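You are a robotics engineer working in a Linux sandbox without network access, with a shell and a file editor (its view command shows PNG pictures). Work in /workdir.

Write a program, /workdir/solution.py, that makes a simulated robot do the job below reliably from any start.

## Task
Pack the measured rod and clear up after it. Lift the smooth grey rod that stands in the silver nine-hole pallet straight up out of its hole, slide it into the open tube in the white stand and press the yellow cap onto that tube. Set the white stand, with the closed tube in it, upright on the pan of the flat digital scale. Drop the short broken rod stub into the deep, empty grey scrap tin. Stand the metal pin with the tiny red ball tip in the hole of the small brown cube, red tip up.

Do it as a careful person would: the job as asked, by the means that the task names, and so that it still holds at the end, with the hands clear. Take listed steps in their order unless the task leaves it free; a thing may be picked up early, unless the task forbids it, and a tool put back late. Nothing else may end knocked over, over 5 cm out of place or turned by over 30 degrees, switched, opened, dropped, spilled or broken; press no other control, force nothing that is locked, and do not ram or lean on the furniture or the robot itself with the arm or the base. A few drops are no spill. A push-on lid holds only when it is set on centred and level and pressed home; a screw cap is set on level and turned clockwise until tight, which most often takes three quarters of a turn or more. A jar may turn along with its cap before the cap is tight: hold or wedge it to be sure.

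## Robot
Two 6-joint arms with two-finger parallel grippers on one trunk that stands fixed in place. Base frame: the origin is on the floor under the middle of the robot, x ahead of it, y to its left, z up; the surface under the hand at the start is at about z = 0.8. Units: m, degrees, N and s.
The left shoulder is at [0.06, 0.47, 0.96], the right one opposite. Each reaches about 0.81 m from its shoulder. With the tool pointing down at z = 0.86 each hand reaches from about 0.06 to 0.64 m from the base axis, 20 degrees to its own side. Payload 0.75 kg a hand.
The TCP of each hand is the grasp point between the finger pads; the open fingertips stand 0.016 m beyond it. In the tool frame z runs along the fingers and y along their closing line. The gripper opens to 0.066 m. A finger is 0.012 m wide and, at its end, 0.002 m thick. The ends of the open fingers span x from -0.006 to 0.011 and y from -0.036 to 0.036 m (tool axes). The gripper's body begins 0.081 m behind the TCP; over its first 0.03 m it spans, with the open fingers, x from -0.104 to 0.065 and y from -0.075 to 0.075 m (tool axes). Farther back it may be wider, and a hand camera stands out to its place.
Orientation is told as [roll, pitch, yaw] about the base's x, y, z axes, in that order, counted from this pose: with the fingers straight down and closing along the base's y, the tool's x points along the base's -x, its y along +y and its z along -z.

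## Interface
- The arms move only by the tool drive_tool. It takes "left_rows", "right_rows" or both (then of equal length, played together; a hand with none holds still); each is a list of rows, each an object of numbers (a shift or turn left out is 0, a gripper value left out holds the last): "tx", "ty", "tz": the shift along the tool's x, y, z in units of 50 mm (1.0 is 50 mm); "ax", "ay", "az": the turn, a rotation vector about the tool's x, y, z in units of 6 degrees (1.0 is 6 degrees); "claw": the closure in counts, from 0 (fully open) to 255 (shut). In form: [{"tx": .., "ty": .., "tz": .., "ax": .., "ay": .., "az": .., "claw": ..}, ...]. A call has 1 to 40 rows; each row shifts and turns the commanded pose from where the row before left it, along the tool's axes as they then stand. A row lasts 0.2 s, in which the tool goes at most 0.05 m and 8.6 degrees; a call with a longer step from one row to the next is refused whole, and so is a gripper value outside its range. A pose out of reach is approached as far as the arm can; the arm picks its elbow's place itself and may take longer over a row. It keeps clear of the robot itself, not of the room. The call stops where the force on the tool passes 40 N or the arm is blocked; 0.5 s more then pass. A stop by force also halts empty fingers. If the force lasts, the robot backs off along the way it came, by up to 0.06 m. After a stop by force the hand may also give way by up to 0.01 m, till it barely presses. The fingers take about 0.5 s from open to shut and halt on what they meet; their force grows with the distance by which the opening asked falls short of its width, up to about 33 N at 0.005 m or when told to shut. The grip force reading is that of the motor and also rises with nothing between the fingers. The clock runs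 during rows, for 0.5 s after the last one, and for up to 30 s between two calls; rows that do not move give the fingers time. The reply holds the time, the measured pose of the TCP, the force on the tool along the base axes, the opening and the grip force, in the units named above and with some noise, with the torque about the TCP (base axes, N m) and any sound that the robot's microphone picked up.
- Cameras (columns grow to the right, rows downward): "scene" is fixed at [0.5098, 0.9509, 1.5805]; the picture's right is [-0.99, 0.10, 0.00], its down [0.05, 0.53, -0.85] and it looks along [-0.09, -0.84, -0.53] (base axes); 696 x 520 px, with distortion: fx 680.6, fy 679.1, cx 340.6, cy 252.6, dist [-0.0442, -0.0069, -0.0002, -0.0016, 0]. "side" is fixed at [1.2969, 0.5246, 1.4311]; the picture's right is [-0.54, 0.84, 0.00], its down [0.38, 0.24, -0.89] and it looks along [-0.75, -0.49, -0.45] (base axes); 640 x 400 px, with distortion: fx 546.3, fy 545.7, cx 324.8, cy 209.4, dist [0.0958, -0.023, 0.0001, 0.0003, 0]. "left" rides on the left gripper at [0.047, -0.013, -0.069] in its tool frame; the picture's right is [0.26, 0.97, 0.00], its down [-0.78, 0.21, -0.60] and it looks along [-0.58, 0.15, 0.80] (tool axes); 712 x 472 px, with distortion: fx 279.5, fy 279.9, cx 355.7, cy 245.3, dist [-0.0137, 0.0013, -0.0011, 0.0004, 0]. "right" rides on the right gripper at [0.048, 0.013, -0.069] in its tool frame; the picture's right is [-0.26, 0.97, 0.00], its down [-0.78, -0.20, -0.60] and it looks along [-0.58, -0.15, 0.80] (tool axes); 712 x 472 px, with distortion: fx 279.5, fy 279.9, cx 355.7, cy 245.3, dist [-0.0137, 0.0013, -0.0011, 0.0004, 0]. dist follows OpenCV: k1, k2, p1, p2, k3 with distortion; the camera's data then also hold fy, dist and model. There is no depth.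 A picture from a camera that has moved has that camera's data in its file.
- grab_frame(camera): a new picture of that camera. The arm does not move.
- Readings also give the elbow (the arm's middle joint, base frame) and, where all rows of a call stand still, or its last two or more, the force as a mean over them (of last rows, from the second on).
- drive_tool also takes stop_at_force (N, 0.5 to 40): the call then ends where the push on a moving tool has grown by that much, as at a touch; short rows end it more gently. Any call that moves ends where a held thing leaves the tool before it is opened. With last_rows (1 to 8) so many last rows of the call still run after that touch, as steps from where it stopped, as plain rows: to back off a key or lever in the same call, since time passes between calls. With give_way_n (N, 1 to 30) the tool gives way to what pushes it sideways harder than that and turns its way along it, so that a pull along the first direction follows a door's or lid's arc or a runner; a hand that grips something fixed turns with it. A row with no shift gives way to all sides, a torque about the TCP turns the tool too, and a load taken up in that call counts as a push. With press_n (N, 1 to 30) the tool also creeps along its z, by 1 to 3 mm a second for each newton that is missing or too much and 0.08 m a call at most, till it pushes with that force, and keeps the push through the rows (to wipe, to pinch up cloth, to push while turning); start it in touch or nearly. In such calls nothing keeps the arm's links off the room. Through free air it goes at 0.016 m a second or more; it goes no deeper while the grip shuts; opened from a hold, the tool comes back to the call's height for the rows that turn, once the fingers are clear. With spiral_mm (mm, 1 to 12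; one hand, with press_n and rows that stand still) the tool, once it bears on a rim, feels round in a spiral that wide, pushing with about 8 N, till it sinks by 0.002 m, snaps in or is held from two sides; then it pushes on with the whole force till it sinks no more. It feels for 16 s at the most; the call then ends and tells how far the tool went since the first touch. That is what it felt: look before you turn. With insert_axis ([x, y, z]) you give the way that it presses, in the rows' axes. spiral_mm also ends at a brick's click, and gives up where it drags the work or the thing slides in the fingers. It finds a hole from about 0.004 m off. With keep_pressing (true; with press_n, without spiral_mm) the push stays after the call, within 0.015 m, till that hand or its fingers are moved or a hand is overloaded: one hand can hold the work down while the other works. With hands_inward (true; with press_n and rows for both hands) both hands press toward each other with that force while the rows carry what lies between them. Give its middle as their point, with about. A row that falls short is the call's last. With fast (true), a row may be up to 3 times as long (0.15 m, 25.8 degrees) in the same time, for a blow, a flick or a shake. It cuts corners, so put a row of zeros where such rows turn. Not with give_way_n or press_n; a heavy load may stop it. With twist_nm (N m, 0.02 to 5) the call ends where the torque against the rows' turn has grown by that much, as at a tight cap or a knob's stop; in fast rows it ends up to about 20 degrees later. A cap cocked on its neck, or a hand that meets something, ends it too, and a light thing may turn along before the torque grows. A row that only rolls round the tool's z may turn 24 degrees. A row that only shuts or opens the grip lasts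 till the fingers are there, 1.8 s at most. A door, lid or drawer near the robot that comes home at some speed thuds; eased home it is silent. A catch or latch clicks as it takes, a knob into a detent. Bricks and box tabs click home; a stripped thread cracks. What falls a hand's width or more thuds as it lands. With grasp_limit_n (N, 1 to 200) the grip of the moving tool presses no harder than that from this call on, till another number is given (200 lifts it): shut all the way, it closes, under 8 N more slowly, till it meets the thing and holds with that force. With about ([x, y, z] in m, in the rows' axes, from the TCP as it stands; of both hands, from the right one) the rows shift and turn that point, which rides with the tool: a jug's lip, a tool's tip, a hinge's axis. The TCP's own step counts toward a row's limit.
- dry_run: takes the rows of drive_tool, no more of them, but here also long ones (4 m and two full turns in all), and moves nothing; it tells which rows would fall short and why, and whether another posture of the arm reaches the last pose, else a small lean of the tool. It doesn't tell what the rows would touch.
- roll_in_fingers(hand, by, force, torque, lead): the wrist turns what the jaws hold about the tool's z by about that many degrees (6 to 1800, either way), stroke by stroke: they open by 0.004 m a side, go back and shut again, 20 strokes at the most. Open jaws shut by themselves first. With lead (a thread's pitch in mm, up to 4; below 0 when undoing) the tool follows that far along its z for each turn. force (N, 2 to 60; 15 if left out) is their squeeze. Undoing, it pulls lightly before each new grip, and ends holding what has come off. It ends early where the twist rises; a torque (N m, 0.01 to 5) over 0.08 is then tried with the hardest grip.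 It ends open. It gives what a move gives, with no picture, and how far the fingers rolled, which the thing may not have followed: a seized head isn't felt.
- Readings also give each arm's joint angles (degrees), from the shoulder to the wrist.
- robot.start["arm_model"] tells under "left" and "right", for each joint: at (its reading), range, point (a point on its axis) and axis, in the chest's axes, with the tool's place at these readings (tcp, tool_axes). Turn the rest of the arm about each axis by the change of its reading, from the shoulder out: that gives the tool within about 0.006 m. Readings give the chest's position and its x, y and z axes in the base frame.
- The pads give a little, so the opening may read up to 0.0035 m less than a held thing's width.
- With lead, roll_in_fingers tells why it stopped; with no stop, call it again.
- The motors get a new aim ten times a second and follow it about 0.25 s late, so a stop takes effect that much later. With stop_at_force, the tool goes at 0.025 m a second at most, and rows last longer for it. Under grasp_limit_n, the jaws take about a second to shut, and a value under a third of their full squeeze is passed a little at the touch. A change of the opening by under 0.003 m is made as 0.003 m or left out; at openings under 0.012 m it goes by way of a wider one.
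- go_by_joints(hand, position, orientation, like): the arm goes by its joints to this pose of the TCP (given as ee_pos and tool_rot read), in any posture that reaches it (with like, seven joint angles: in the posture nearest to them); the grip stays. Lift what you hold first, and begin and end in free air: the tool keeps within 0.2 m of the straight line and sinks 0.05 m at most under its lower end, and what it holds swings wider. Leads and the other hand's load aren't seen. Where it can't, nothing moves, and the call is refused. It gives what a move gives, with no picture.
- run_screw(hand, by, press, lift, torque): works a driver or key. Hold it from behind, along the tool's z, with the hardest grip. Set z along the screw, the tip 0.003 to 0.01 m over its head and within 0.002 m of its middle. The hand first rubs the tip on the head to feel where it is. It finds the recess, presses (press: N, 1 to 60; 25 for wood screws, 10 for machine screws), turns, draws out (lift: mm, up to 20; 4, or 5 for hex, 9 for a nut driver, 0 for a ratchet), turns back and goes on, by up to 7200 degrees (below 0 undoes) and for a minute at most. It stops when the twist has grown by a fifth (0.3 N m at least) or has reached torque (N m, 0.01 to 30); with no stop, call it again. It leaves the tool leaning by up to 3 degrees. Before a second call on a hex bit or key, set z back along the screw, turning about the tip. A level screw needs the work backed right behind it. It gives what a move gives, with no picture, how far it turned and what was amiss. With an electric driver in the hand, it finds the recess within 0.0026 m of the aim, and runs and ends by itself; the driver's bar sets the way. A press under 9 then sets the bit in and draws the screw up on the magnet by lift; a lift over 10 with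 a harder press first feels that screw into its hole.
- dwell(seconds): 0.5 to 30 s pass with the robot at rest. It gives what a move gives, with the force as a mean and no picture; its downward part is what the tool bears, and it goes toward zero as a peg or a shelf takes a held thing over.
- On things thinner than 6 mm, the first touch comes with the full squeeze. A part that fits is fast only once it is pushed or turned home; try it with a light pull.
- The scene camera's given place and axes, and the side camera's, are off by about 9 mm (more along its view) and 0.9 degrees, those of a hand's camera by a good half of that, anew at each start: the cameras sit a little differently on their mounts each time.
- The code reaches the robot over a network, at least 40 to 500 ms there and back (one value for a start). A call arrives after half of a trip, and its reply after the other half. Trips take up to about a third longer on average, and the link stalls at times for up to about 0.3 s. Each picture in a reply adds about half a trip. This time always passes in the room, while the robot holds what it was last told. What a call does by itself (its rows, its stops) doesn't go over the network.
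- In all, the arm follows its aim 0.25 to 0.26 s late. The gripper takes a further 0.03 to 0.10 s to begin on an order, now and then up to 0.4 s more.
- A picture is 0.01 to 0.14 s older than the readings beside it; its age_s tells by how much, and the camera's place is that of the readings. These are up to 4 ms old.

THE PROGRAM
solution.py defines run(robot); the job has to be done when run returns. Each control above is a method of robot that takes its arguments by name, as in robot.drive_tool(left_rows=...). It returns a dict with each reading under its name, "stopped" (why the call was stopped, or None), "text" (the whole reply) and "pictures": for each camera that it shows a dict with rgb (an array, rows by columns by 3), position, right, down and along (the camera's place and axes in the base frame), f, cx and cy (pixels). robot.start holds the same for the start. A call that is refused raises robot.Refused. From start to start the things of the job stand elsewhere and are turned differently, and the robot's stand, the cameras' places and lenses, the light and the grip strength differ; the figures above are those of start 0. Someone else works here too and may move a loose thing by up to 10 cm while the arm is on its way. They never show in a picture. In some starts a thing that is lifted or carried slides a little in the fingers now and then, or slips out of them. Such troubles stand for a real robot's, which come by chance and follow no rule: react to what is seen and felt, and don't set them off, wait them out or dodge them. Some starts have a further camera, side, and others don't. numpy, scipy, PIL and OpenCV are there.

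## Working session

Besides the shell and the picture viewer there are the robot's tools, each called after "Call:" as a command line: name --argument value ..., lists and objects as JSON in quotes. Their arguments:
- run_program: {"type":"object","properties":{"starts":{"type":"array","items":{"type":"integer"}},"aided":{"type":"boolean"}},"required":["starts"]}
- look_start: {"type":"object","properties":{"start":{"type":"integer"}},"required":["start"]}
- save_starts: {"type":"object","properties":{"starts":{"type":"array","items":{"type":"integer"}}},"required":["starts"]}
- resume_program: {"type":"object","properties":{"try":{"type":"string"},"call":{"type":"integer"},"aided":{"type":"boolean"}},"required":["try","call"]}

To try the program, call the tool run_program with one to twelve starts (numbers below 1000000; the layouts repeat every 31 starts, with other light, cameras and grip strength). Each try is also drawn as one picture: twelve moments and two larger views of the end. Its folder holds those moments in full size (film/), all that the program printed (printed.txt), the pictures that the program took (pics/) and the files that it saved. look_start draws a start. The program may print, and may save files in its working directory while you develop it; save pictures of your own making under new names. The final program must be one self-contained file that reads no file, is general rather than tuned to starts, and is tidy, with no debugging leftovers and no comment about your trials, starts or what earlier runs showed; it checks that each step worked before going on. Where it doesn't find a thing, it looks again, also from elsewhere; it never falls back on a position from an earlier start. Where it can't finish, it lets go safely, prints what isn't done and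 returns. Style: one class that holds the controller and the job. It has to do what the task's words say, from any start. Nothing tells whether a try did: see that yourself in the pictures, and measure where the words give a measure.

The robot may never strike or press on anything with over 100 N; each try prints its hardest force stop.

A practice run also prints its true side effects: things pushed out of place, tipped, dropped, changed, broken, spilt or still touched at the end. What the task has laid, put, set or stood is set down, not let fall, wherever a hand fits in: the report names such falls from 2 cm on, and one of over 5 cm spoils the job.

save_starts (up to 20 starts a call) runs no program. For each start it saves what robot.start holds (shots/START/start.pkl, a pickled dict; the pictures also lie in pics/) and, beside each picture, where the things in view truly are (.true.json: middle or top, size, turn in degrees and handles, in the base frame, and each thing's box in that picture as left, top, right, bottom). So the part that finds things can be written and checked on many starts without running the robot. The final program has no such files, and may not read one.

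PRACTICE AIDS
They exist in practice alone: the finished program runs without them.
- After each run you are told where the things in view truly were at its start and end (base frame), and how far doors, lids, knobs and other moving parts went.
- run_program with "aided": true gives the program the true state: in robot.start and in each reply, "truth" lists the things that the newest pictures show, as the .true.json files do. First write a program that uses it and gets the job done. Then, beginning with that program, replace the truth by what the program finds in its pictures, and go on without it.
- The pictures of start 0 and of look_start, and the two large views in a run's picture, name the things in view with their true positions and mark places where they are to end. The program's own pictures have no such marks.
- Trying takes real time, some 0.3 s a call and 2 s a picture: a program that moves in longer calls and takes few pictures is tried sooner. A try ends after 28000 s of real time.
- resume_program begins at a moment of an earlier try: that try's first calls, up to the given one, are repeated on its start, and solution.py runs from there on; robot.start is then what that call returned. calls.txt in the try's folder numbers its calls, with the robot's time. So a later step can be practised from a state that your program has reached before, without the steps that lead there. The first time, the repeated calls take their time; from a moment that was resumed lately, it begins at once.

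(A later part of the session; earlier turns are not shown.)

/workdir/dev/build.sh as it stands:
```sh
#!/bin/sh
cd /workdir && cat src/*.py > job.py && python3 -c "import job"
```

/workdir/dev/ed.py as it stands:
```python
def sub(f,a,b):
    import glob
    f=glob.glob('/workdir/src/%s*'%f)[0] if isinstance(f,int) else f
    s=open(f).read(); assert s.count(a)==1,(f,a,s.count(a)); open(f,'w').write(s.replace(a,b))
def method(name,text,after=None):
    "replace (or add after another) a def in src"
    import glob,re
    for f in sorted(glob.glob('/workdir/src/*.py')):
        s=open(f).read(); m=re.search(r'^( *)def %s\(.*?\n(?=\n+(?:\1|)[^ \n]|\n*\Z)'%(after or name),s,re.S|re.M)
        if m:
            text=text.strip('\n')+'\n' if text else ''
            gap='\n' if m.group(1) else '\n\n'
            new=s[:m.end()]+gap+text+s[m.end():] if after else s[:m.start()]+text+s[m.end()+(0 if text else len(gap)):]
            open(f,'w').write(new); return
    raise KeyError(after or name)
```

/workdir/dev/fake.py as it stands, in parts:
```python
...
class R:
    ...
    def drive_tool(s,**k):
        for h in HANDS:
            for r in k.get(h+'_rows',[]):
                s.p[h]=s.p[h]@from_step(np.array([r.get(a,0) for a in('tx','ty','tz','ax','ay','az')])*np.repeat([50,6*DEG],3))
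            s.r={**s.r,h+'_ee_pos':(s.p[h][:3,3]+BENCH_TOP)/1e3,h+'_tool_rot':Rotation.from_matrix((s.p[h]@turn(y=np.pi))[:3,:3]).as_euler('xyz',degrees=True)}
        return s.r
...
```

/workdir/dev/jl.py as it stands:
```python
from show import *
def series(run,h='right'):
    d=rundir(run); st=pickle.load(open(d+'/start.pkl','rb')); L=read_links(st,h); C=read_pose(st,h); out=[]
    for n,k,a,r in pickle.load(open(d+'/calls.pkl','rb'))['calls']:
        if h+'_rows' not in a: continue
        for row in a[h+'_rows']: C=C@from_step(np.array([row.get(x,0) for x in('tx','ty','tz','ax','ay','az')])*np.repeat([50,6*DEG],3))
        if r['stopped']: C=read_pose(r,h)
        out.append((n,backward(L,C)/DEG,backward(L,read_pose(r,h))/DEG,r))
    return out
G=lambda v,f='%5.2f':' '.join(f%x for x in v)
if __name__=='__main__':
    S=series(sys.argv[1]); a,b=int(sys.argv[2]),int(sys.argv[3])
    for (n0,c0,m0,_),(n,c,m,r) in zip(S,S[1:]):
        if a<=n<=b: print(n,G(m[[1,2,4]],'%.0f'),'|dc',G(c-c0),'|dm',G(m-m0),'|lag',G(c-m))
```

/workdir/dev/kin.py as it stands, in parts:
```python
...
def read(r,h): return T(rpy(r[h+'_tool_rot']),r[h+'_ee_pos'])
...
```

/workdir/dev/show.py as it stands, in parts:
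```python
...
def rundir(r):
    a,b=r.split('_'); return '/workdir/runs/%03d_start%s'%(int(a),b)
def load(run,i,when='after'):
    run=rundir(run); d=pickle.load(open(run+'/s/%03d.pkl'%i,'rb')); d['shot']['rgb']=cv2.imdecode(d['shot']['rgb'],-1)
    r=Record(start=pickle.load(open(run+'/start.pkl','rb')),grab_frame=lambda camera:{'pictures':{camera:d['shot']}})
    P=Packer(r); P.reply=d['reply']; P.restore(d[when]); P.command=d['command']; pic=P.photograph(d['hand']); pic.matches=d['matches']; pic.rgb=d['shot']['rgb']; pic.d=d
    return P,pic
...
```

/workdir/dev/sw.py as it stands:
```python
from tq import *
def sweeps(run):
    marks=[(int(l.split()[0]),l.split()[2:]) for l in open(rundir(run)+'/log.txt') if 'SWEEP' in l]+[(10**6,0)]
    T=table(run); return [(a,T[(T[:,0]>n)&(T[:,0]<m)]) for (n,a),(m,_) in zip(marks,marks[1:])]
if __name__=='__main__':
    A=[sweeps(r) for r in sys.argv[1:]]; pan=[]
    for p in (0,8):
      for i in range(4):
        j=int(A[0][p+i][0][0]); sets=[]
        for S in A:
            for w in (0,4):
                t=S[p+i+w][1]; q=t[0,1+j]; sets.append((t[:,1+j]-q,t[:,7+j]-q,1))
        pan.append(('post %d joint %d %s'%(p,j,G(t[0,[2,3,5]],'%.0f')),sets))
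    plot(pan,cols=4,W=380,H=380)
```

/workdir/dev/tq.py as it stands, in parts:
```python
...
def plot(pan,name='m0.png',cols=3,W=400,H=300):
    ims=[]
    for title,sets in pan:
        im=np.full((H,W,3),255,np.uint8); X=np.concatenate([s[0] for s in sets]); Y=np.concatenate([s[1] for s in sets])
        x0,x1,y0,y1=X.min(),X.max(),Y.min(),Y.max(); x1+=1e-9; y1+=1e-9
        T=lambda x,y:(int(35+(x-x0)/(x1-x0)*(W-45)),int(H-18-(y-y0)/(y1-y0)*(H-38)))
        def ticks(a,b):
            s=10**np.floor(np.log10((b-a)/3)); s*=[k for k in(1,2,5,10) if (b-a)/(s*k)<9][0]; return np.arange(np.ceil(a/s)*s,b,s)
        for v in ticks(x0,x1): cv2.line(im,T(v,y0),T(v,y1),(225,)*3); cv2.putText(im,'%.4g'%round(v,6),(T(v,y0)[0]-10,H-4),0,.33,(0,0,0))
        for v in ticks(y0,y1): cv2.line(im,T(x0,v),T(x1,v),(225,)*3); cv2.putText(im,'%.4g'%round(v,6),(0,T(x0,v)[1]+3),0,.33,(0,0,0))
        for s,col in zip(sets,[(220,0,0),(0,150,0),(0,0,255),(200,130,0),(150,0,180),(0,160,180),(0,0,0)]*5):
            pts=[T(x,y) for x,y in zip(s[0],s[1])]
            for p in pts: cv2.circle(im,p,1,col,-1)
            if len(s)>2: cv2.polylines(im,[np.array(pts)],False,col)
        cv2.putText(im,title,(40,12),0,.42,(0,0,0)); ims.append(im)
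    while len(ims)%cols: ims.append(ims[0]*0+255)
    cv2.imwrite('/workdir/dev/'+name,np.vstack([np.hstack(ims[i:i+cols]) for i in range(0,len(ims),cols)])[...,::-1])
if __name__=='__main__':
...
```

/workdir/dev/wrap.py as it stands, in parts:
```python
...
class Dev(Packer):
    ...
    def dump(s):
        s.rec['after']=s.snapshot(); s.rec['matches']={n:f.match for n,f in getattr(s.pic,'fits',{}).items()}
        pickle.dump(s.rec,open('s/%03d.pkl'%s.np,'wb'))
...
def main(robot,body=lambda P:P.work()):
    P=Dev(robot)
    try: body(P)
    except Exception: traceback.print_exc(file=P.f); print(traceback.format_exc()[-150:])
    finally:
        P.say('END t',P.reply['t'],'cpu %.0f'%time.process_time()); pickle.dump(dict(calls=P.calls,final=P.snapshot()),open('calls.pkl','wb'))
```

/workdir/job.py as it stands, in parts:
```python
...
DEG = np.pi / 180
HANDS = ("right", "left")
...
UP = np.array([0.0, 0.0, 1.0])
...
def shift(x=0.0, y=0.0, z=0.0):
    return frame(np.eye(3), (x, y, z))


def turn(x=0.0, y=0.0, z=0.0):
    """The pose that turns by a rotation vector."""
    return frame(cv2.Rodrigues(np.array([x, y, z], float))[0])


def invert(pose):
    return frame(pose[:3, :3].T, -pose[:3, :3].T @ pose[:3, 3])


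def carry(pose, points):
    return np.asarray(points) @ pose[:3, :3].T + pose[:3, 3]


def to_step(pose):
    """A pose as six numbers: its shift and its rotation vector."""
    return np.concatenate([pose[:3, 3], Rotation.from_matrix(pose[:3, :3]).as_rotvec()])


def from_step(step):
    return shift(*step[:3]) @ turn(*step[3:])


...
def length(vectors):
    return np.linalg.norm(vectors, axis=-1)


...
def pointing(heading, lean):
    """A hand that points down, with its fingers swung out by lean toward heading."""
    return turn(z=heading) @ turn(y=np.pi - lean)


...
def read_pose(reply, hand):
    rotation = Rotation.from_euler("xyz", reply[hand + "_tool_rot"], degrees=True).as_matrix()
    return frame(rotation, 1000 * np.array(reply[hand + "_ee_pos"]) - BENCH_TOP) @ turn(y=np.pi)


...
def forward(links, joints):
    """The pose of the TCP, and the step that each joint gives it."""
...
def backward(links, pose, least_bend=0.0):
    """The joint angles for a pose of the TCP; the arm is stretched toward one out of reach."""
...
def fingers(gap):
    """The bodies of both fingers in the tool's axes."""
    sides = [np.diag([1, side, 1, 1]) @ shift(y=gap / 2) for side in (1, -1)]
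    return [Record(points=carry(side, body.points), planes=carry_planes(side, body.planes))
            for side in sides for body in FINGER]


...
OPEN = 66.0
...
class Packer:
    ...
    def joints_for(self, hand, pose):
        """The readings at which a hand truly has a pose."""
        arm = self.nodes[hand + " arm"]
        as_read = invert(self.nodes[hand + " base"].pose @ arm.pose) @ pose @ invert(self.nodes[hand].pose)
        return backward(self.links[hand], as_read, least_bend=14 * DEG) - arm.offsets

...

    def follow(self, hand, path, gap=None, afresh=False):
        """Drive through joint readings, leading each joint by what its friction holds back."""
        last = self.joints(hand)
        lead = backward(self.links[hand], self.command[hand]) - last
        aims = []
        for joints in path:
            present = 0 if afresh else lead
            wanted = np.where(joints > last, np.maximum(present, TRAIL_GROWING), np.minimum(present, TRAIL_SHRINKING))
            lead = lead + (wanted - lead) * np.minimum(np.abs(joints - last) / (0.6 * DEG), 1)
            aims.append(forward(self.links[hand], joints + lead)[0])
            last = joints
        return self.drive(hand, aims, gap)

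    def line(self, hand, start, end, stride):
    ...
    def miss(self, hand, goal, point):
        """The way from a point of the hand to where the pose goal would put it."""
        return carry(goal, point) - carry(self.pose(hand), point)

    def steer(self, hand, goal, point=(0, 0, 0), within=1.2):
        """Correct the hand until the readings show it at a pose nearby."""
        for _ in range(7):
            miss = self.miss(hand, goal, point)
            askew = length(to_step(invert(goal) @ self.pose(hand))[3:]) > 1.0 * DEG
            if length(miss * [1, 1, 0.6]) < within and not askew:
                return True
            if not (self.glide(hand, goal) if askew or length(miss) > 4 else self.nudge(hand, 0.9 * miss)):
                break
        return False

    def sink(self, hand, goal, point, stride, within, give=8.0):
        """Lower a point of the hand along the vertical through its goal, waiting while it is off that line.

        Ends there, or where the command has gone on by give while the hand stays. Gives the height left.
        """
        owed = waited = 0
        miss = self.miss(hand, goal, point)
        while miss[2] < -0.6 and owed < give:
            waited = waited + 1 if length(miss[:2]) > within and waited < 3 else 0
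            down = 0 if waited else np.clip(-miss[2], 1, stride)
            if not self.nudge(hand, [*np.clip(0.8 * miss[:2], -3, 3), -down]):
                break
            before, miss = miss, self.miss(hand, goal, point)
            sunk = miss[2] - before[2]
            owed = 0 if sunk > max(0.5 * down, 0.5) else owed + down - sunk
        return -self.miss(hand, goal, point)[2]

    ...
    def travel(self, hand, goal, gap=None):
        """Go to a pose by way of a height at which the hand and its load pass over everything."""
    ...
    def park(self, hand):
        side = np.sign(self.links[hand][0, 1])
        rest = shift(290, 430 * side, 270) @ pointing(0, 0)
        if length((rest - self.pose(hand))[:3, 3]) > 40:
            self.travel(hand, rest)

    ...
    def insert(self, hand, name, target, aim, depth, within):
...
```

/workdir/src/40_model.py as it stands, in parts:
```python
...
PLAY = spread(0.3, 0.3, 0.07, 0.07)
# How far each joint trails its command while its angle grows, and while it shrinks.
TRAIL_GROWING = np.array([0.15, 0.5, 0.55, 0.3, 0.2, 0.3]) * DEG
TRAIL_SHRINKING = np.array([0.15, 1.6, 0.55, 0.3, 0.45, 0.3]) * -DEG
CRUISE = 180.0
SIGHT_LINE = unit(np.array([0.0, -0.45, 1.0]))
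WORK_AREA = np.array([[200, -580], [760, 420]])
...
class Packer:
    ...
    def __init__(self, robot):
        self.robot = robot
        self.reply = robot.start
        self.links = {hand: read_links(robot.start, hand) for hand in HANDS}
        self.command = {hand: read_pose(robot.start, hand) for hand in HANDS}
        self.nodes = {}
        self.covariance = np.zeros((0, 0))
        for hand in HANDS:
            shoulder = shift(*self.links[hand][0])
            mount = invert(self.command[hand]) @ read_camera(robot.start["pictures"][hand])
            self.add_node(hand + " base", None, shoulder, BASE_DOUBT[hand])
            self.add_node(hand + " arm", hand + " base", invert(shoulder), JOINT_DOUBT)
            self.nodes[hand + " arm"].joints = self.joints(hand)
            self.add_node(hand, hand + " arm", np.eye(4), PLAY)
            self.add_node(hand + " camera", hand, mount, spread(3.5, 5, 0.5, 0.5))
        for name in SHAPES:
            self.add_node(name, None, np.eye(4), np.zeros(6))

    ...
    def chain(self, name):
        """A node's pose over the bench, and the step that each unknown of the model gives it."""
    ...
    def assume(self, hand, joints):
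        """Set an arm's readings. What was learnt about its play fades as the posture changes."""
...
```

```bash
cd /workdir
python3 - <<'E'
import sys; sys.path.insert(0,'/workdir/dev')
from ed import *
sub(40,'''# How far each joint trails its command while its angle grows, and while it shrinks.
TRAIL_GROWING = np.array([0.15, 0.5, 0.55, 0.3, 0.2, 0.3]) * DEG
TRAIL_SHRINKING = np.array([0.15, 1.6, 0.55, 0.3, 0.45, 0.3]) * -DEG
''','''# A joint sags past its command by SAG. It sticks until it is wound up by STICK, and creeps in over CREEP seconds.
SAG = np.array([0.0, 0.6, 0.0, 0.0, 0.15, 0.0]) * DEG
STICK = np.array([0.17, 1.1, 0.38, 0.2, 0.22, 0.2]) * DEG
CREEP = np.array([12.0, 40.0, 8.0, 10.0, 8.0, 10.0])
''')
sub(40,'''        self.nodes = {}
''','''        self.windup = {hand: np.zeros(6) for hand in HANDS}
        self.nodes = {}
''')
method('drive','''
    def aim_at(self, hand, pose):
        """Note a new command, and how it winds up the joints."""
        change = backward(self.links[hand], pose) - backward(self.links[hand], self.command[hand])
        self.windup[hand] = np.clip(self.windup[hand] + change, -STICK, STICK)
        self.command[hand] = pose

    def drive(self, hand, aims, gap=None, **options):
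        """Command a hand through poses, as the robot reads them; gap also sets the fingers."""
        poses = [self.command[hand]]
        for aim in aims:
            origin = poses[-1]
            step = to_step(invert(origin) @ aim)
            count = 1 + int(max(length(step[:3]) / 48, length(step[3:]) / (8.3 * DEG)))
            poses += [origin @ from_step(step * (index + 1) / count) for index in range(count)]
        poses = poses[1:] + poses[-1:]
        for first in range(0, len(poses), 40):
            rows = []
            for pose in poses[first:first + 40]:
                row = to_step(invert(self.command[hand]) @ pose) / np.repeat([50, 6 * DEG], 3)
                rows.append(dict(zip(("tx", "ty", "tz", "ax", "ay", "az"), row.tolist())))
                self.aim_at(hand, pose)
            if gap is not None:
                rows[0]["claw"] = round(255 * (1 - min(gap, OPEN) / OPEN))
            began = self.reply["t"]
            self.reply = self.robot.drive_tool(**{hand + "_rows": rows}, **options)
            self.windup[hand] *= np.exp(-np.clip(self.reply["t"] - began - 0.2 * (len(rows) - 2), 0.5, 3) / CREEP)
            self.assume(hand, self.joints(hand))
            if self.reply["stopped"]:
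                self.command[hand], self.windup[hand] = read_pose(self.reply, hand), SAG.copy()
                return False
        return True
''')
method('follow','''
    def follow(self, hand, path, gap=None, afresh=False):
        """Drive through joint readings, leading each joint by what its friction holds back."""
        last, windup = self.joints(hand), self.windup[hand]
        lead = -SAG if afresh else backward(self.links[hand], self.command[hand]) - last - windup
        aims = []
        for joints in path:
            eagerness = np.minimum(np.abs(joints - last) / (0.3 * STICK), 1)
            windup = windup + (np.sign(joints - last) * STICK - windup) * eagerness
            aims.append(forward(self.links[hand], joints + lead + windup)[0])
            last = joints
        return self.drive(hand, aims, gap)
''')
method('nudge','''
    def nudge(self, hand, point, way):
        """Move a point of the hand a little, by the shift of the command that the sticking joints turn into way."""
        arm = self.nodes[hand + " arm"]
        pose, steps = self.chain(hand)
        levers = steps[:3, arm.span].T + np.cross(steps[3:, arm.span].T, carry(pose, point))
        rates = np.linalg.inv(forward(self.links[hand], backward(self.links[hand], self.command[hand]))[1])[:, :3]
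        best = np.zeros(3)
        for reach in (6, 1.5, 0.4):
            trials = best + reach * LATTICE
            windup = self.windup[hand] + trials @ rates.T
            moves = (windup - np.clip(windup, -STICK, STICK) * np.exp(-1.1 / CREEP)) @ levers
            best = trials[np.argmin(length((moves - way) * [1, 1, 0.5]) ** 2 + 0.004 * length(trials - way) ** 2)]
        count = 1 + int(length(best) / self.ROW)
        return self.drive(hand, [shift(*best * (index + 1) / count) @ self.command[hand] for index in range(count)])
''')
sub(40,'CRUISE = 180.0\n','LATTICE = np.mgrid[-1:1:17j, -1:1:17j, -1:1:17j].reshape(3, -1).T\nCRUISE = 180.0\n')
sub(50,'self.nudge(hand, 0.9 * miss)','self.nudge(hand, point, 0.9 * miss)')
sub(50,'self.nudge(hand, [*np','self.nudge(hand, point, [*np')
E
dev/build.sh
cat > solution.py <<'E'
import sys; sys.path.insert(0,'/workdir/dev')
from wrap import *
def body(P):
    h='right'; L=P.links[h]; P.park('left'); rng=np.random.default_rng(1); out=[]
    x=P.robot.start['truth'][0]['centre'][0]; v=0 if x==0.519 else 1 if x==0.469 else 2
    P.ROW=[1.0,50,1.0][v]
    for name,r,z,lean,drop in (('far',669,190,45,80),('mid',614,125,42,20),('near',470,125,30,20),('cubefar',500,100,40,50),('cubenear',380,100,25,50)):
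      for rep in range(3):
        head=45*DEG; rad=np.array([np.cos(head),np.sin(head),0])
        G=shift(*(np.array([60,-470,z])+r*rad))@pointing(head+rng.normal()*8*DEG,lean*DEG); foot=carry(invert(G),G[:3,3]-UP*drop)
        P.travel(h,shift(*rng.normal(size=2),40)@G); P.steer(h,shift(z=14)@G,foot,3); n0=P.n; M=[P.miss(h,G,foot)]
        for i in range(16):
            m=M[-1]; way=np.r_[0.7*m[:2],-1.0]
            if v==2:
                J=P.joints_for(h,shift(*way)@P.pose(h)); P.follow(h,[J])
            else: P.nudge(h,foot,way)
            M.append(P.miss(h,G,foot))
        out.append((name,v,P.joints(h)/DEG,-np.array(M)@turn(z=head)[:3,:3],to_step(invert(G)@P.pose(h))[3:]/DEG))
        pickle.dump(out,open('out.pkl','wb'))
def run(robot): main(robot,body)
E
cat > dev/land.py <<'E'
from tq import *
pan=[]
for run in sys.argv[1:]:
    out=pickle.load(open(rundir(run)+'/out.pkl','rb'))
    for name in dict.fromkeys(o[0] for o in out):
        O=[o for o in out if o[0]==name]; M=np.array([o[3] for o in O]); dz=np.diff(M[:,4:,2])
        print(run,O[0][1],name,G(O[0][2][[1,2,4]],'%.0f'),'rms rad %.2f tan %.2f  dz %.2f +- %.2f'%(*np.sqrt((M[:,5:,:2]**2).mean((0,1))),dz.mean(),dz.std()),'rot',G([length(o[4]) for o in O],'%.1f'))
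E
```

```text
(no output)
```

Call:
run_program --starts '[0,22,13]' --aided true

```text
start 0: the program ran to its end; ended at 457 s after 273 calls; force stops 0; side effects: none; picture: runs/013_start0/film.png
truly, at the start (base frame, m): carbide rod blank middle [0.519, -0.22, 0.894], turned -180.0 degrees; yellow cap packing tube top [0.55, -0.094, 0.809], turned -180.0 degrees; packing tube middle [0.55, -0.094, 0.85], turned -180.0 degrees; tube stand middle [0.55, -0.094, 0.82], turned -180.0 degrees; flat digital scale pan top [0.588, 0.056, 0.818], turned -90.0 degrees; broken rod stub middle [0.432, -0.009, 0.815], turned -173.0 degrees; carbide scrap tin middle [0.396, 0.154, 0.838], turned 104.0 degrees; ruby tipped master pin middle [0.455, -0.224, 0.869], turned -180.0 degrees; master pin stand bore top [0.37, -0.144, 0.808], turned -180.0 degrees; master pin stand middle [0.37, -0.144, 0.82], turned -180.0 degrees; tube cap middle [0.42, -0.074, 0.814], turned -180.0 degrees; aluminium rod pallet middle [0.482, -0.262, 0.833], turned -180.0 degrees; flat digital scale tare button middle [0.484, 0.001, 0.819], slid to -0.0 (shut 0.0, open 0.002); oil felt tin middle [0.38, 0.336, 0.808], turned -180.0 degrees; flat digital scale middle [0.57, 0.056, 0.809], turned -90.0 degrees
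truly, at the end (base frame, m): carbide rod blank middle [0.519, -0.22, 0.894], turned -180.0 degrees; yellow cap packing tube top [0.55, -0.094, 0.809], turned -180.0 degrees; packing tube middle [0.55, -0.094, 0.85], turned -180.0 degrees; tube stand middle [0.55, -0.094, 0.82], turned -180.0 degrees; flat digital scale pan top [0.588, 0.056, 0.818], turned -90.0 degrees; broken rod stub middle [0.432, -0.009, 0.815], turned -173.0 degrees; carbide scrap tin middle [0.396, 0.154, 0.838], turned 104.0 degrees; ruby tipped master pin middle [0.455, -0.224, 0.869], turned -180.0 degrees; master pin stand bore top [0.37, -0.144, 0.808], turned -180.0 degrees; master pin stand middle [0.37, -0.144, 0.82], turned -180.0 degrees; aluminium rod pallet middle [0.482, -0.262, 0.833], turned -180.0 degrees; tube cap middle [0.42, -0.074, 0.814], turned -180.0 degrees; flat digital scale tare button middle [0.484, 0.001, 0.819], slid to -0.0 (shut 0.0, open 0.002); felt oiling block middle [0.39, 0.456, 0.812], turned -165.0 degrees; oil felt tin middle [0.38, 0.336, 0.808], turned -180.0 degrees; rubber stamp middle [0.4, 0.55, 0.839], turned -100.0 degrees
truly, parts that move: flat digital scale tare button slides from 0 (shut) to 2 (open) mm: -0 at the start, -0 to -0 on the way, -0 at the end

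start 22: the program ran to its end; ended at 314 s after 272 calls; force stops 0; side effects: none; picture: runs/013_start22/film.png
truly, at the start (base frame, m): carbide rod blank middle [0.469, -0.26, 0.894], turned -180.0 degrees; yellow cap packing tube top [0.5, -0.134, 0.809], turned -180.0 degrees; packing tube middle [0.5, -0.134, 0.85], turned -180.0 degrees; tube stand middle [0.5, -0.134, 0.82], turned -180.0 degrees; flat digital scale pan top [0.538, 0.016, 0.818], turned -90.0 degrees; broken rod stub middle [0.372, -0.007, 0.815], turned 145.0 degrees; carbide scrap tin middle [0.338, 0.123, 0.838], turned 28.0 degrees; ruby tipped master pin middle [0.405, -0.264, 0.869], turned -180.0 degrees; master pin stand bore top [0.32, -0.184, 0.808], turned -180.0 degrees; aluminium rod pallet middle [0.432, -0.302, 0.833], turned -180.0 degrees; master pin stand middle [0.32, -0.184, 0.82], turned -180.0 degrees; tube cap middle [0.37, -0.114, 0.814], turned -180.0 degrees; flat digital scale tare button middle [0.434, -0.039, 0.819], slid to -0.0 (shut 0.0, open 0.002); oil felt tin middle [0.33, 0.296, 0.808], turned -180.0 degrees; flat digital scale middle [0.52, 0.016, 0.809], turned -90.0 degrees; felt oiling block middle [0.34, 0.416, 0.812], turned -165.0 degrees
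truly, at the end (base frame, m): carbide rod blank middle [0.469, -0.26, 0.894], turned -180.0 degrees; yellow cap packing tube top [0.5, -0.134, 0.809], turned -180.0 degrees; packing tube middle [0.5, -0.134, 0.85], turned -180.0 degrees; tube stand middle [0.5, -0.134, 0.82], turned -180.0 degrees; flat digital scale pan top [0.538, 0.016, 0.818], turned -90.0 degrees; broken rod stub middle [0.372, -0.007, 0.815], turned 145.0 degrees; carbide scrap tin middle [0.338, 0.123, 0.838], turned 28.0 degrees; ruby tipped master pin middle [0.405, -0.264, 0.869], turned -180.0 degrees; master pin stand bore top [0.32, -0.184, 0.808], turned -180.0 degrees; master pin stand middle [0.32, -0.184, 0.82], turned -180.0 degrees; tube cap middle [0.37, -0.114, 0.814], turned -180.0 degrees; aluminium rod pallet middle [0.432, -0.302, 0.833], turned -180.0 degrees; flat digital scale tare button middle [0.434, -0.039, 0.819], slid to -0.0 (shut 0.0, open 0.002); rubber stamp middle [0.35, 0.5, 0.839], turned -100.0 degrees; felt oiling block middle [0.34, 0.416, 0.812], turned -165.0 degrees; flat digital scale middle [0.52, 0.016, 0.809], turned -90.0 degrees
truly, parts that move: flat digital scale tare button slides from 0 (shut) to 2 (open) mm: -0 at the start, -0 to -0 on the way, -0 at the end; ink pad lid turns from 0 (shut) to 180 (open) degrees: 180 at the start, 180 to 180 on the way, 180 at the end

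start 13: the program ran to its end; ended at 399 s after 271 calls; force stops 0; side effects: none; picture: runs/013_start13/film.png
truly, at the start (base frame, m): carbide rod blank middle [0.519, -0.385, 0.894], turned -180.0 degrees; yellow cap packing tube top [0.55, -0.258, 0.809], turned -180.0 degrees; packing tube middle [0.55, -0.258, 0.85], turned -180.0 degrees; tube stand middle [0.55, -0.258, 0.82], turned -180.0 degrees; flat digital scale pan top [0.588, -0.108, 0.818], turned -90.0 degrees; broken rod stub middle [0.391, -0.099, 0.815], turned 83.0 degrees; carbide scrap tin middle [0.383, -0.024, 0.838], turned -169.0 degrees; ruby tipped master pin middle [0.455, -0.389, 0.869], turned -180.0 degrees; master pin stand bore top [0.37, -0.308, 0.808], turned -180.0 degrees; rubber stamp middle [0.4, 0.55, 0.839], turned -100.0 degrees; bench brush middle [0.617, 0.497, 0.822], turned -160.0 degrees; felt oiling block middle [0.39, 0.292, 0.812], turned -165.0 degrees; ink pad lid middle [0.415, 0.677, 0.803], turned to 180.0 degrees (shut 0.0, open 180.0); machine hatch door middle [0.39, -0.645, 1.366], slid to 0.0 (shut 0.0, open 0.37); ink pad middle [0.415, 0.749, 0.807], turned -180.0 degrees; marker pen middle [0.65, 0.64, 0.809], turned -168.0 degrees
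truly, at the end (base frame, m): carbide rod blank middle [0.519, -0.385, 0.894], turned -180.0 degrees; yellow cap packing tube top [0.55, -0.258, 0.809], turned -180.0 degrees; packing tube middle [0.55, -0.258, 0.85], turned -180.0 degrees; tube stand middle [0.55, -0.258, 0.82], turned -180.0 degrees; flat digital scale pan top [0.588, -0.108, 0.818], turned -90.0 degrees; broken rod stub middle [0.391, -0.099, 0.815], turned 83.0 degrees; carbide scrap tin middle [0.383, -0.024, 0.838], turned -169.0 degrees; ruby tipped master pin middle [0.455, -0.389, 0.869], turned -180.0 degrees; master pin stand bore top [0.37, -0.308, 0.808], turned -180.0 degrees; tube cap middle [0.42, -0.238, 0.814], turned -180.0 degrees; master pin stand middle [0.37, -0.308, 0.82], turned -180.0 degrees; flat digital scale tare button middle [0.484, -0.163, 0.819], slid to -0.0 (shut 0.0, open 0.002); flat digital scale middle [0.57, -0.108, 0.809], turned -90.0 degrees; aluminium rod pallet middle [0.482, -0.427, 0.833], turned -180.0 degrees; rubber stamp middle [0.4, 0.55, 0.839], turned -100.0 degrees; felt oiling block middle [0.39, 0.292, 0.812], turned -165.0 degrees
truly, parts that move: ink pad lid turns from 0 (shut) to 180 (open) degrees: 180 at the start, 180 to 180 on the way, 180 at the end; machine hatch door slides from 0 (shut) to 370 (open) mm: 0 at the start, 0 to 0 on the way, 0 at the end; flat digital scale tare button slides from 0 (shut) to 2 (open) mm: -0 at the start, -0 to -0 on the way, -0 at the end
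```

```bash
cd /workdir/dev && python3 land.py 13_0 13_22 13_13
```

```text
13_0 0 far 36 62 35 rms rad 0.52 tan 0.36  dz -1.04 +- 1.07 rot 2.1 1.4 0.5
13_0 0 mid 31 82 25 rms rad 0.41 tan 0.39  dz -0.93 +- 0.79 rot 0.4 0.4 0.6
13_0 0 near 10 110 31 rms rad 0.53 tan 0.32  dz -1.11 +- 0.83 rot 0.1 0.6 0.8
13_0 0 cubefar 15 112 13 rms rad 0.54 tan 0.69  dz -1.05 +- 0.78 rot 0.6 0.7 0.2
13_0 0 cubenear 0 127 29 rms rad 0.63 tan 0.37  dz -1.04 +- 0.62 rot 0.8 0.4 0.4
13_22 1 far 37 60 37 rms rad 0.45 tan 0.24  dz -1.04 +- 1.24 rot 0.7 0.5 1.0
13_22 1 mid 31 82 26 rms rad 0.37 tan 0.32  dz -1.01 +- 1.06 rot 0.6 0.1 0.6
13_22 1 near 10 109 32 rms rad 0.39 tan 0.35  dz -0.96 +- 0.61 rot 0.6 0.4 0.6
13_22 1 cubefar 15 113 13 rms rad 0.46 tan 0.32  dz -0.98 +- 0.65 rot 0.3 0.9 0.4
13_22 1 cubenear -0 128 28 rms rad 0.53 tan 0.22  dz -0.98 +- 0.55 rot 0.4 0.4 0.4
13_13 0 far 37 60 38 rms rad 0.42 tan 0.33  dz -0.79 +- 0.94 rot 0.8 1.1 0.9
13_13 0 mid 31 82 26 rms rad 0.37 tan 0.31  dz -0.89 +- 0.75 rot 0.5 0.3 0.1
13_13 0 near 10 110 31 rms rad 0.40 tan 0.35  dz -0.93 +- 0.47 rot 0.6 0.6 0.3
13_13 0 cubefar 15 112 13 rms rad 0.70 tan 0.46  dz -0.84 +- 0.71 rot 0.5 0.5 0.3
13_13 0 cubenear -0 127 29 rms rad 0.75 tan 0.29  dz -0.88 +- 0.68 rot 0.6 0.4 0.6
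```

```bash
cd /workdir/dev && cat >> land.py <<'E'
        if name in('mid','near','cubefar','cubenear'): pan.append((run+' '+name+' radial / tang',[(np.arange(len(m))+k*(len(m)+1),m[:,k].clip(-1.5,1.5),1) for k in(0,1) for m in M]))
plot(pan,cols=4,W=380,H=220)
E
python3 land.py 13_0 13_22 13_13 >/dev/null
```

```text
(no output)
```

View /workdir/dev/m0.png

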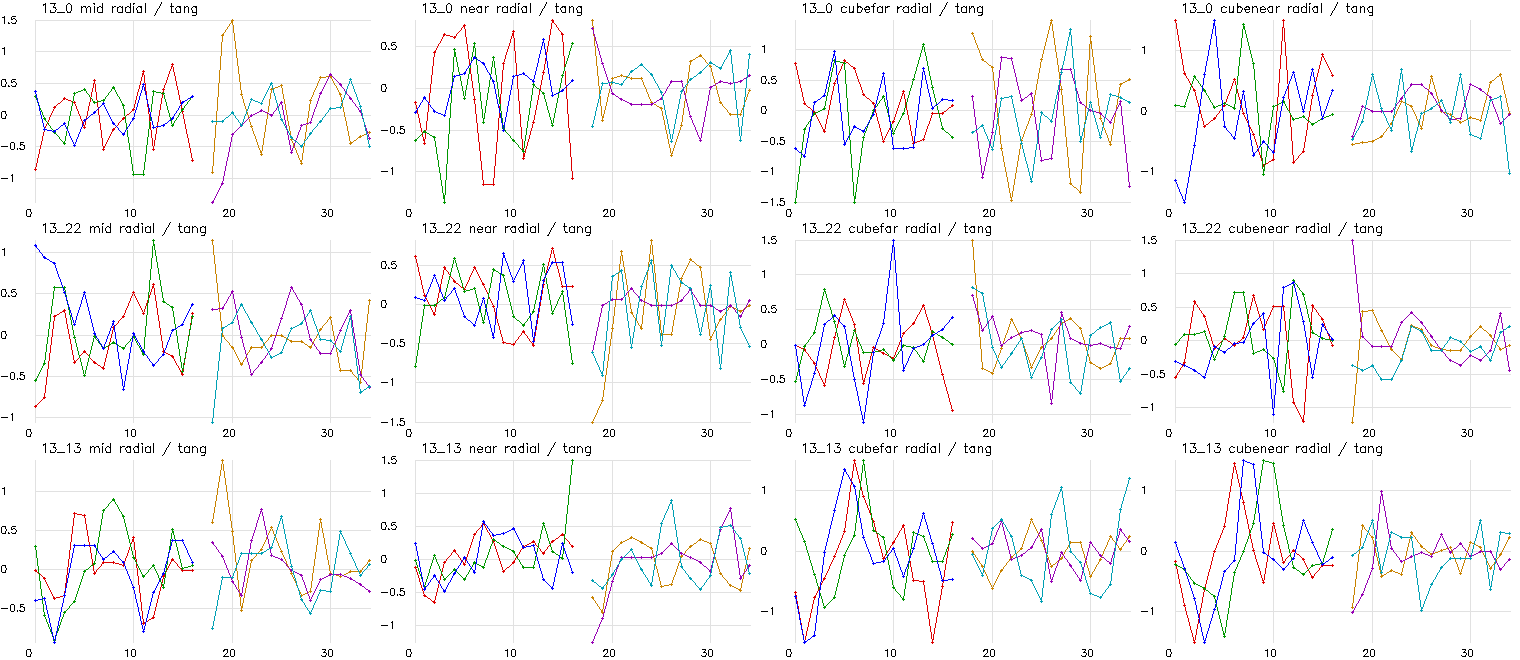

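```bash
cd /workdir && python3 - <<'E'
s=open('solution.py').read()
a=s.index("        for i in range(16):"); b=s.index("            M.append")
s=s[:a]+'''        for i in range(20):
            m=M[-1]; d=m-M[-2] if i else 0*m
            if v==0: way=np.r_[0.45*m[:2],-0.7]
            elif v==1: way=np.r_[0.5*m[:2]+0.5*d[:2],-0.35]
            else: way=np.r_[0.6*m[:2]+0.3*d[:2],-1.2]
            P.drive(h,[shift(*way)@P.command[h]])
'''+s[b:]
open('solution.py','w').write(s)
E
sed -i 's/M\[:,5:,:2\]/M[:,8:,:2]/' dev/land.py
```

```text
(no output)
```

Call:
run_program --starts '[0,22,13]' --aided true

```text
start 0: the program ran to its end; ended at 447 s after 334 calls; force stops 0; side effects: none; picture: runs/014_start0/film.png
truly, at the start (base frame, m): carbide rod blank middle [0.519, -0.22, 0.894], turned -180.0 degrees; yellow cap packing tube top [0.55, -0.094, 0.809], turned -180.0 degrees; packing tube middle [0.55, -0.094, 0.85], turned -180.0 degrees; tube stand middle [0.55, -0.094, 0.82], turned -180.0 degrees; flat digital scale pan top [0.588, 0.056, 0.818], turned -90.0 degrees; broken rod stub middle [0.432, -0.009, 0.815], turned -173.0 degrees; carbide scrap tin middle [0.396, 0.154, 0.838], turned 104.0 degrees; ruby tipped master pin middle [0.455, -0.224, 0.869], turned -180.0 degrees; master pin stand bore top [0.37, -0.144, 0.808], turned -180.0 degrees; master pin stand middle [0.37, -0.144, 0.82], turned -180.0 degrees; tube cap middle [0.42, -0.074, 0.814], turned -180.0 degrees; aluminium rod pallet middle [0.482, -0.262, 0.833], turned -180.0 degrees; flat digital scale tare button middle [0.484, 0.001, 0.819], slid to -0.0 (shut 0.0, open 0.002); oil felt tin middle [0.38, 0.336, 0.808], turned -180.0 degrees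; flat digital scale middle [0.57, 0.056, 0.809], turned -90.0 degrees
truly, at the end (base frame, m): carbide rod blank middle [0.519, -0.22, 0.894], turned -180.0 degrees; yellow cap packing tube top [0.55, -0.094, 0.809], turned -180.0 degrees; packing tube middle [0.55, -0.094, 0.85], turned -180.0 degrees; tube stand middle [0.55, -0.094, 0.82], turned -180.0 degrees; flat digital scale pan top [0.588, 0.056, 0.818], turned -90.0 degrees; broken rod stub middle [0.432, -0.009, 0.815], turned -173.0 degrees; carbide scrap tin middle [0.396, 0.154, 0.838], turned 104.0 degrees; ruby tipped master pin middle [0.455, -0.224, 0.869], turned -180.0 degrees; master pin stand bore top [0.37, -0.144, 0.808], turned -180.0 degrees; master pin stand middle [0.37, -0.144, 0.82], turned -180.0 degrees; aluminium rod pallet middle [0.482, -0.262, 0.833], turned -180.0 degrees; tube cap middle [0.42, -0.074, 0.814], turned -180.0 degrees; flat digital scale tare button middle [0.484, 0.001, 0.819], slid to -0.0 (shut 0.0, open 0.002); felt oiling block middle [0.39, 0.456, 0.812], turned -165.0 degrees; oil felt tin middle [0.38, 0.336, 0.808], turned -180.0 degrees; rubber stamp middle [0.4, 0.55, 0.839], turned -100.0 degrees
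truly, parts that move: flat digital scale tare button slides from 0 (shut) to 2 (open) mm: -0 at the start, -0 to -0 on the way, -0 at the end

start 22: the program ran to its end; ended at 374 s after 333 calls; force stops 0; side effects: none; picture: runs/014_start22/film.png
truly, at the start (base frame, m): carbide rod blank middle [0.469, -0.26, 0.894], turned -180.0 degrees; yellow cap packing tube top [0.5, -0.134, 0.809], turned -180.0 degrees; packing tube middle [0.5, -0.134, 0.85], turned -180.0 degrees; tube stand middle [0.5, -0.134, 0.82], turned -180.0 degrees; flat digital scale pan top [0.538, 0.016, 0.818], turned -90.0 degrees; broken rod stub middle [0.372, -0.007, 0.815], turned 145.0 degrees; carbide scrap tin middle [0.338, 0.123, 0.838], turned 28.0 degrees; ruby tipped master pin middle [0.405, -0.264, 0.869], turned -180.0 degrees; master pin stand bore top [0.32, -0.184, 0.808], turned -180.0 degrees; aluminium rod pallet middle [0.432, -0.302, 0.833], turned -180.0 degrees; master pin stand middle [0.32, -0.184, 0.82], turned -180.0 degrees; tube cap middle [0.37, -0.114, 0.814], turned -180.0 degrees; flat digital scale tare button middle [0.434, -0.039, 0.819], slid to -0.0 (shut 0.0, open 0.002); oil felt tin middle [0.33, 0.296, 0.808], turned -180.0 degrees; flat digital scale middle [0.52, 0.016, 0.809], turned -90.0 degrees; felt oiling block middle [0.34, 0.416, 0.812], turned -165.0 degrees
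truly, at the end (base frame, m): carbide rod blank middle [0.469, -0.26, 0.894], turned -180.0 degrees; yellow cap packing tube top [0.5, -0.134, 0.809], turned -180.0 degrees; packing tube middle [0.5, -0.134, 0.85], turned -180.0 degrees; tube stand middle [0.5, -0.134, 0.82], turned -180.0 degrees; flat digital scale pan top [0.538, 0.016, 0.818], turned -90.0 degrees; broken rod stub middle [0.372, -0.007, 0.815], turned 145.0 degrees; carbide scrap tin middle [0.338, 0.123, 0.838], turned 28.0 degrees; ruby tipped master pin middle [0.405, -0.264, 0.869], turned -180.0 degrees; master pin stand bore top [0.32, -0.184, 0.808], turned -180.0 degrees; master pin stand middle [0.32, -0.184, 0.82], turned -180.0 degrees; tube cap middle [0.37, -0.114, 0.814], turned -180.0 degrees; aluminium rod pallet middle [0.432, -0.302, 0.833], turned -180.0 degrees; flat digital scale tare button middle [0.434, -0.039, 0.819], slid to -0.0 (shut 0.0, open 0.002); rubber stamp middle [0.35, 0.5, 0.839], turned -100.0 degrees; felt oiling block middle [0.34, 0.416, 0.812], turned -165.0 degrees; flat digital scale middle [0.52, 0.016, 0.809], turned -90.0 degrees
truly, parts that move: flat digital scale tare button slides from 0 (shut) to 2 (open) mm: -0 at the start, -0 to -0 on the way, -0 at the end; ink pad lid turns from 0 (shut) to 180 (open) degrees: 180 at the start, 180 to 180 on the way, 180 at the end

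start 13: the program ran to its end; ended at 385 s after 331 calls; force stops 0; side effects: none; picture: runs/014_start13/film.png
truly, at the start (base frame, m): carbide rod blank middle [0.519, -0.385, 0.894], turned -180.0 degrees; yellow cap packing tube top [0.55, -0.258, 0.809], turned -180.0 degrees; packing tube middle [0.55, -0.258, 0.85], turned -180.0 degrees; tube stand middle [0.55, -0.258, 0.82], turned -180.0 degrees; flat digital scale pan top [0.588, -0.108, 0.818], turned -90.0 degrees; broken rod stub middle [0.391, -0.099, 0.815], turned 83.0 degrees; carbide scrap tin middle [0.383, -0.024, 0.838], turned -169.0 degrees; ruby tipped master pin middle [0.455, -0.389, 0.869], turned -180.0 degrees; master pin stand bore top [0.37, -0.308, 0.808], turned -180.0 degrees; rubber stamp middle [0.4, 0.55, 0.839], turned -100.0 degrees; bench brush middle [0.617, 0.497, 0.822], turned -160.0 degrees; felt oiling block middle [0.39, 0.292, 0.812], turned -165.0 degrees; ink pad lid middle [0.415, 0.677, 0.803], turned to 180.0 degrees (shut 0.0, open 180.0); machine hatch door middle [0.39, -0.645, 1.366], slid to 0.0 (shut 0.0, open 0.37); ink pad middle [0.415, 0.749, 0.807], turned -180.0 degrees; marker pen middle [0.65, 0.64, 0.809], turned -168.0 degrees
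truly, at the end (base frame, m): carbide rod blank middle [0.519, -0.385, 0.894], turned -180.0 degrees; yellow cap packing tube top [0.55, -0.258, 0.809], turned -180.0 degrees; packing tube middle [0.55, -0.258, 0.85], turned -180.0 degrees; tube stand middle [0.55, -0.258, 0.82], turned -180.0 degrees; flat digital scale pan top [0.588, -0.108, 0.818], turned -90.0 degrees; broken rod stub middle [0.391, -0.099, 0.815], turned 83.0 degrees; carbide scrap tin middle [0.383, -0.024, 0.838], turned -169.0 degrees; ruby tipped master pin middle [0.455, -0.389, 0.869], turned -180.0 degrees; master pin stand bore top [0.37, -0.308, 0.808], turned -180.0 degrees; tube cap middle [0.42, -0.238, 0.814], turned -180.0 degrees; master pin stand middle [0.37, -0.308, 0.82], turned -180.0 degrees; flat digital scale tare button middle [0.484, -0.163, 0.819], slid to -0.0 (shut 0.0, open 0.002); flat digital scale middle [0.57, -0.108, 0.809], turned -90.0 degrees; aluminium rod pallet middle [0.482, -0.427, 0.833], turned -180.0 degrees; rubber stamp middle [0.4, 0.55, 0.839], turned -100.0 degrees; felt oiling block middle [0.39, 0.292, 0.812], turned -165.0 degrees
truly, parts that move: ink pad lid turns from 0 (shut) to 180 (open) degrees: 180 at the start, 180 to 180 on the way, 180 at the end; machine hatch door slides from 0 (shut) to 370 (open) mm: 0 at the start, 0 to 0 on the way, 0 at the end; flat digital scale tare button slides from 0 (shut) to 2 (open) mm: -0 at the start, -0 to -0 on the way, -0 at the end
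```

```bash
cd /workdir/dev && python3 land.py 14_0 14_22 14_13
```

```text
14_0 0 far 36 60 38 rms rad 0.93 tan 0.75  dz -0.22 +- 1.60 rot 1.3 1.5 0.5
14_0 0 mid 31 82 26 rms rad 0.66 tan 0.54  dz -0.63 +- 0.75 rot 0.8 0.3 0.3
14_0 0 near 10 110 31 rms rad 0.59 tan 0.47  dz -0.63 +- 0.54 rot 0.3 0.4 0.4
14_0 0 cubefar 15 112 14 rms rad 0.91 tan 0.71  dz -0.75 +- 0.75 rot 0.4 0.3 0.6
14_0 0 cubenear -1 127 29 rms rad 0.82 tan 0.26  dz -0.59 +- 0.52 rot 0.3 0.4 0.4
14_22 1 far 38 56 42 rms rad 0.29 tan 0.36  dz -0.25 +- 0.65 rot 0.4 0.2 0.7
14_22 1 mid 31 81 27 rms rad 0.48 tan 0.41  dz -0.38 +- 0.78 rot 0.7 0.8 0.6
14_22 1 near 9 109 32 rms rad 0.41 tan 0.37  dz -0.29 +- 0.28 rot 0.1 0.4 0.7
14_22 1 cubefar 14 112 15 rms rad 0.50 tan 0.35  dz -0.29 +- 0.38 rot 0.5 0.2 0.4
14_22 1 cubenear -1 127 30 rms rad 0.53 tan 0.26  dz -0.38 +- 0.45 rot 0.6 0.7 0.1
14_13 0 far 37 59 39 rms rad 0.28 tan 0.68  dz -0.33 +- 0.83 rot 0.7 0.9 0.6
14_13 0 mid 31 82 26 rms rad 0.80 tan 0.49  dz -0.72 +- 0.71 rot 0.7 0.4 0.4
14_13 0 near 10 110 31 rms rad 0.55 tan 0.29  dz -0.65 +- 0.47 rot 0.2 0.4 0.4
14_13 0 cubefar 15 112 13 rms rad 0.85 tan 0.53  dz -0.68 +- 0.55 rot 0.5 0.3 0.4
14_13 0 cubenear -1 127 29 rms rad 0.55 tan 0.26  dz -0.65 +- 0.42 rot 0.4 0.3 0.6
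```

View /workdir/dev/m0.png

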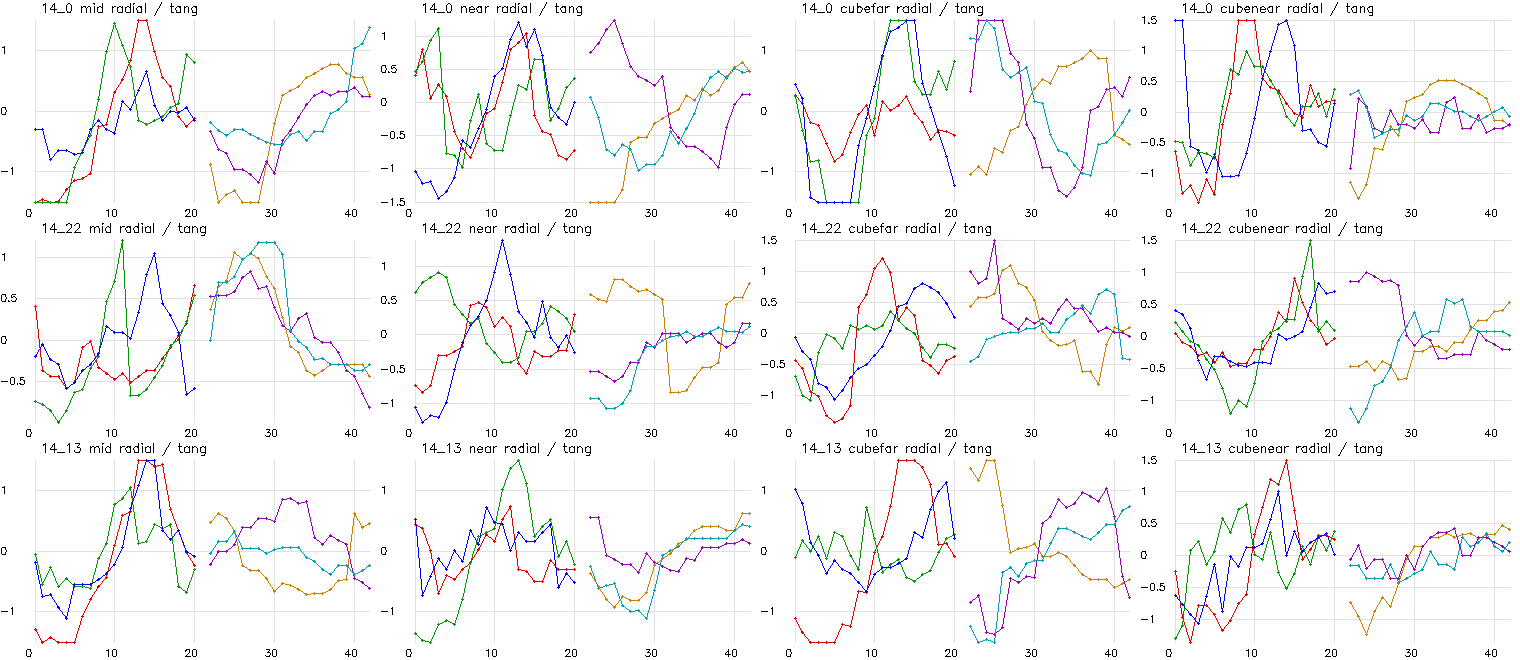

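```bash
cd /workdir/dev && cat > sw4.py <<'E'
from sw import *
a,b=int(sys.argv[1]),int(sys.argv[2]); pans=[]
for run in sys.argv[3:]:
    S=[s for s in series(run) if a<=s[0]<=b]; n=np.array([s[0] for s in S]); C=np.array([s[1] for s in S]); M=np.array([s[2] for s in S]); D=(M-C).clip(-1.2,1.2)
    pans.append([('meas-cmd shoulder(r) elbow(g) pitch(b)',[(n,D[:,j],1) for j in(1,2,4)]),('waist*3(r) roll(g) spin(b)',[(n,D[:,j]*(3 if j==0 else 1),1) for j in(0,3,5)])])
plot([p for r in pans for p in r],cols=1,W=1500,H=250)
E
python3 sw4.py 200 334 14_0 14_22
```

```text
(no output)
```

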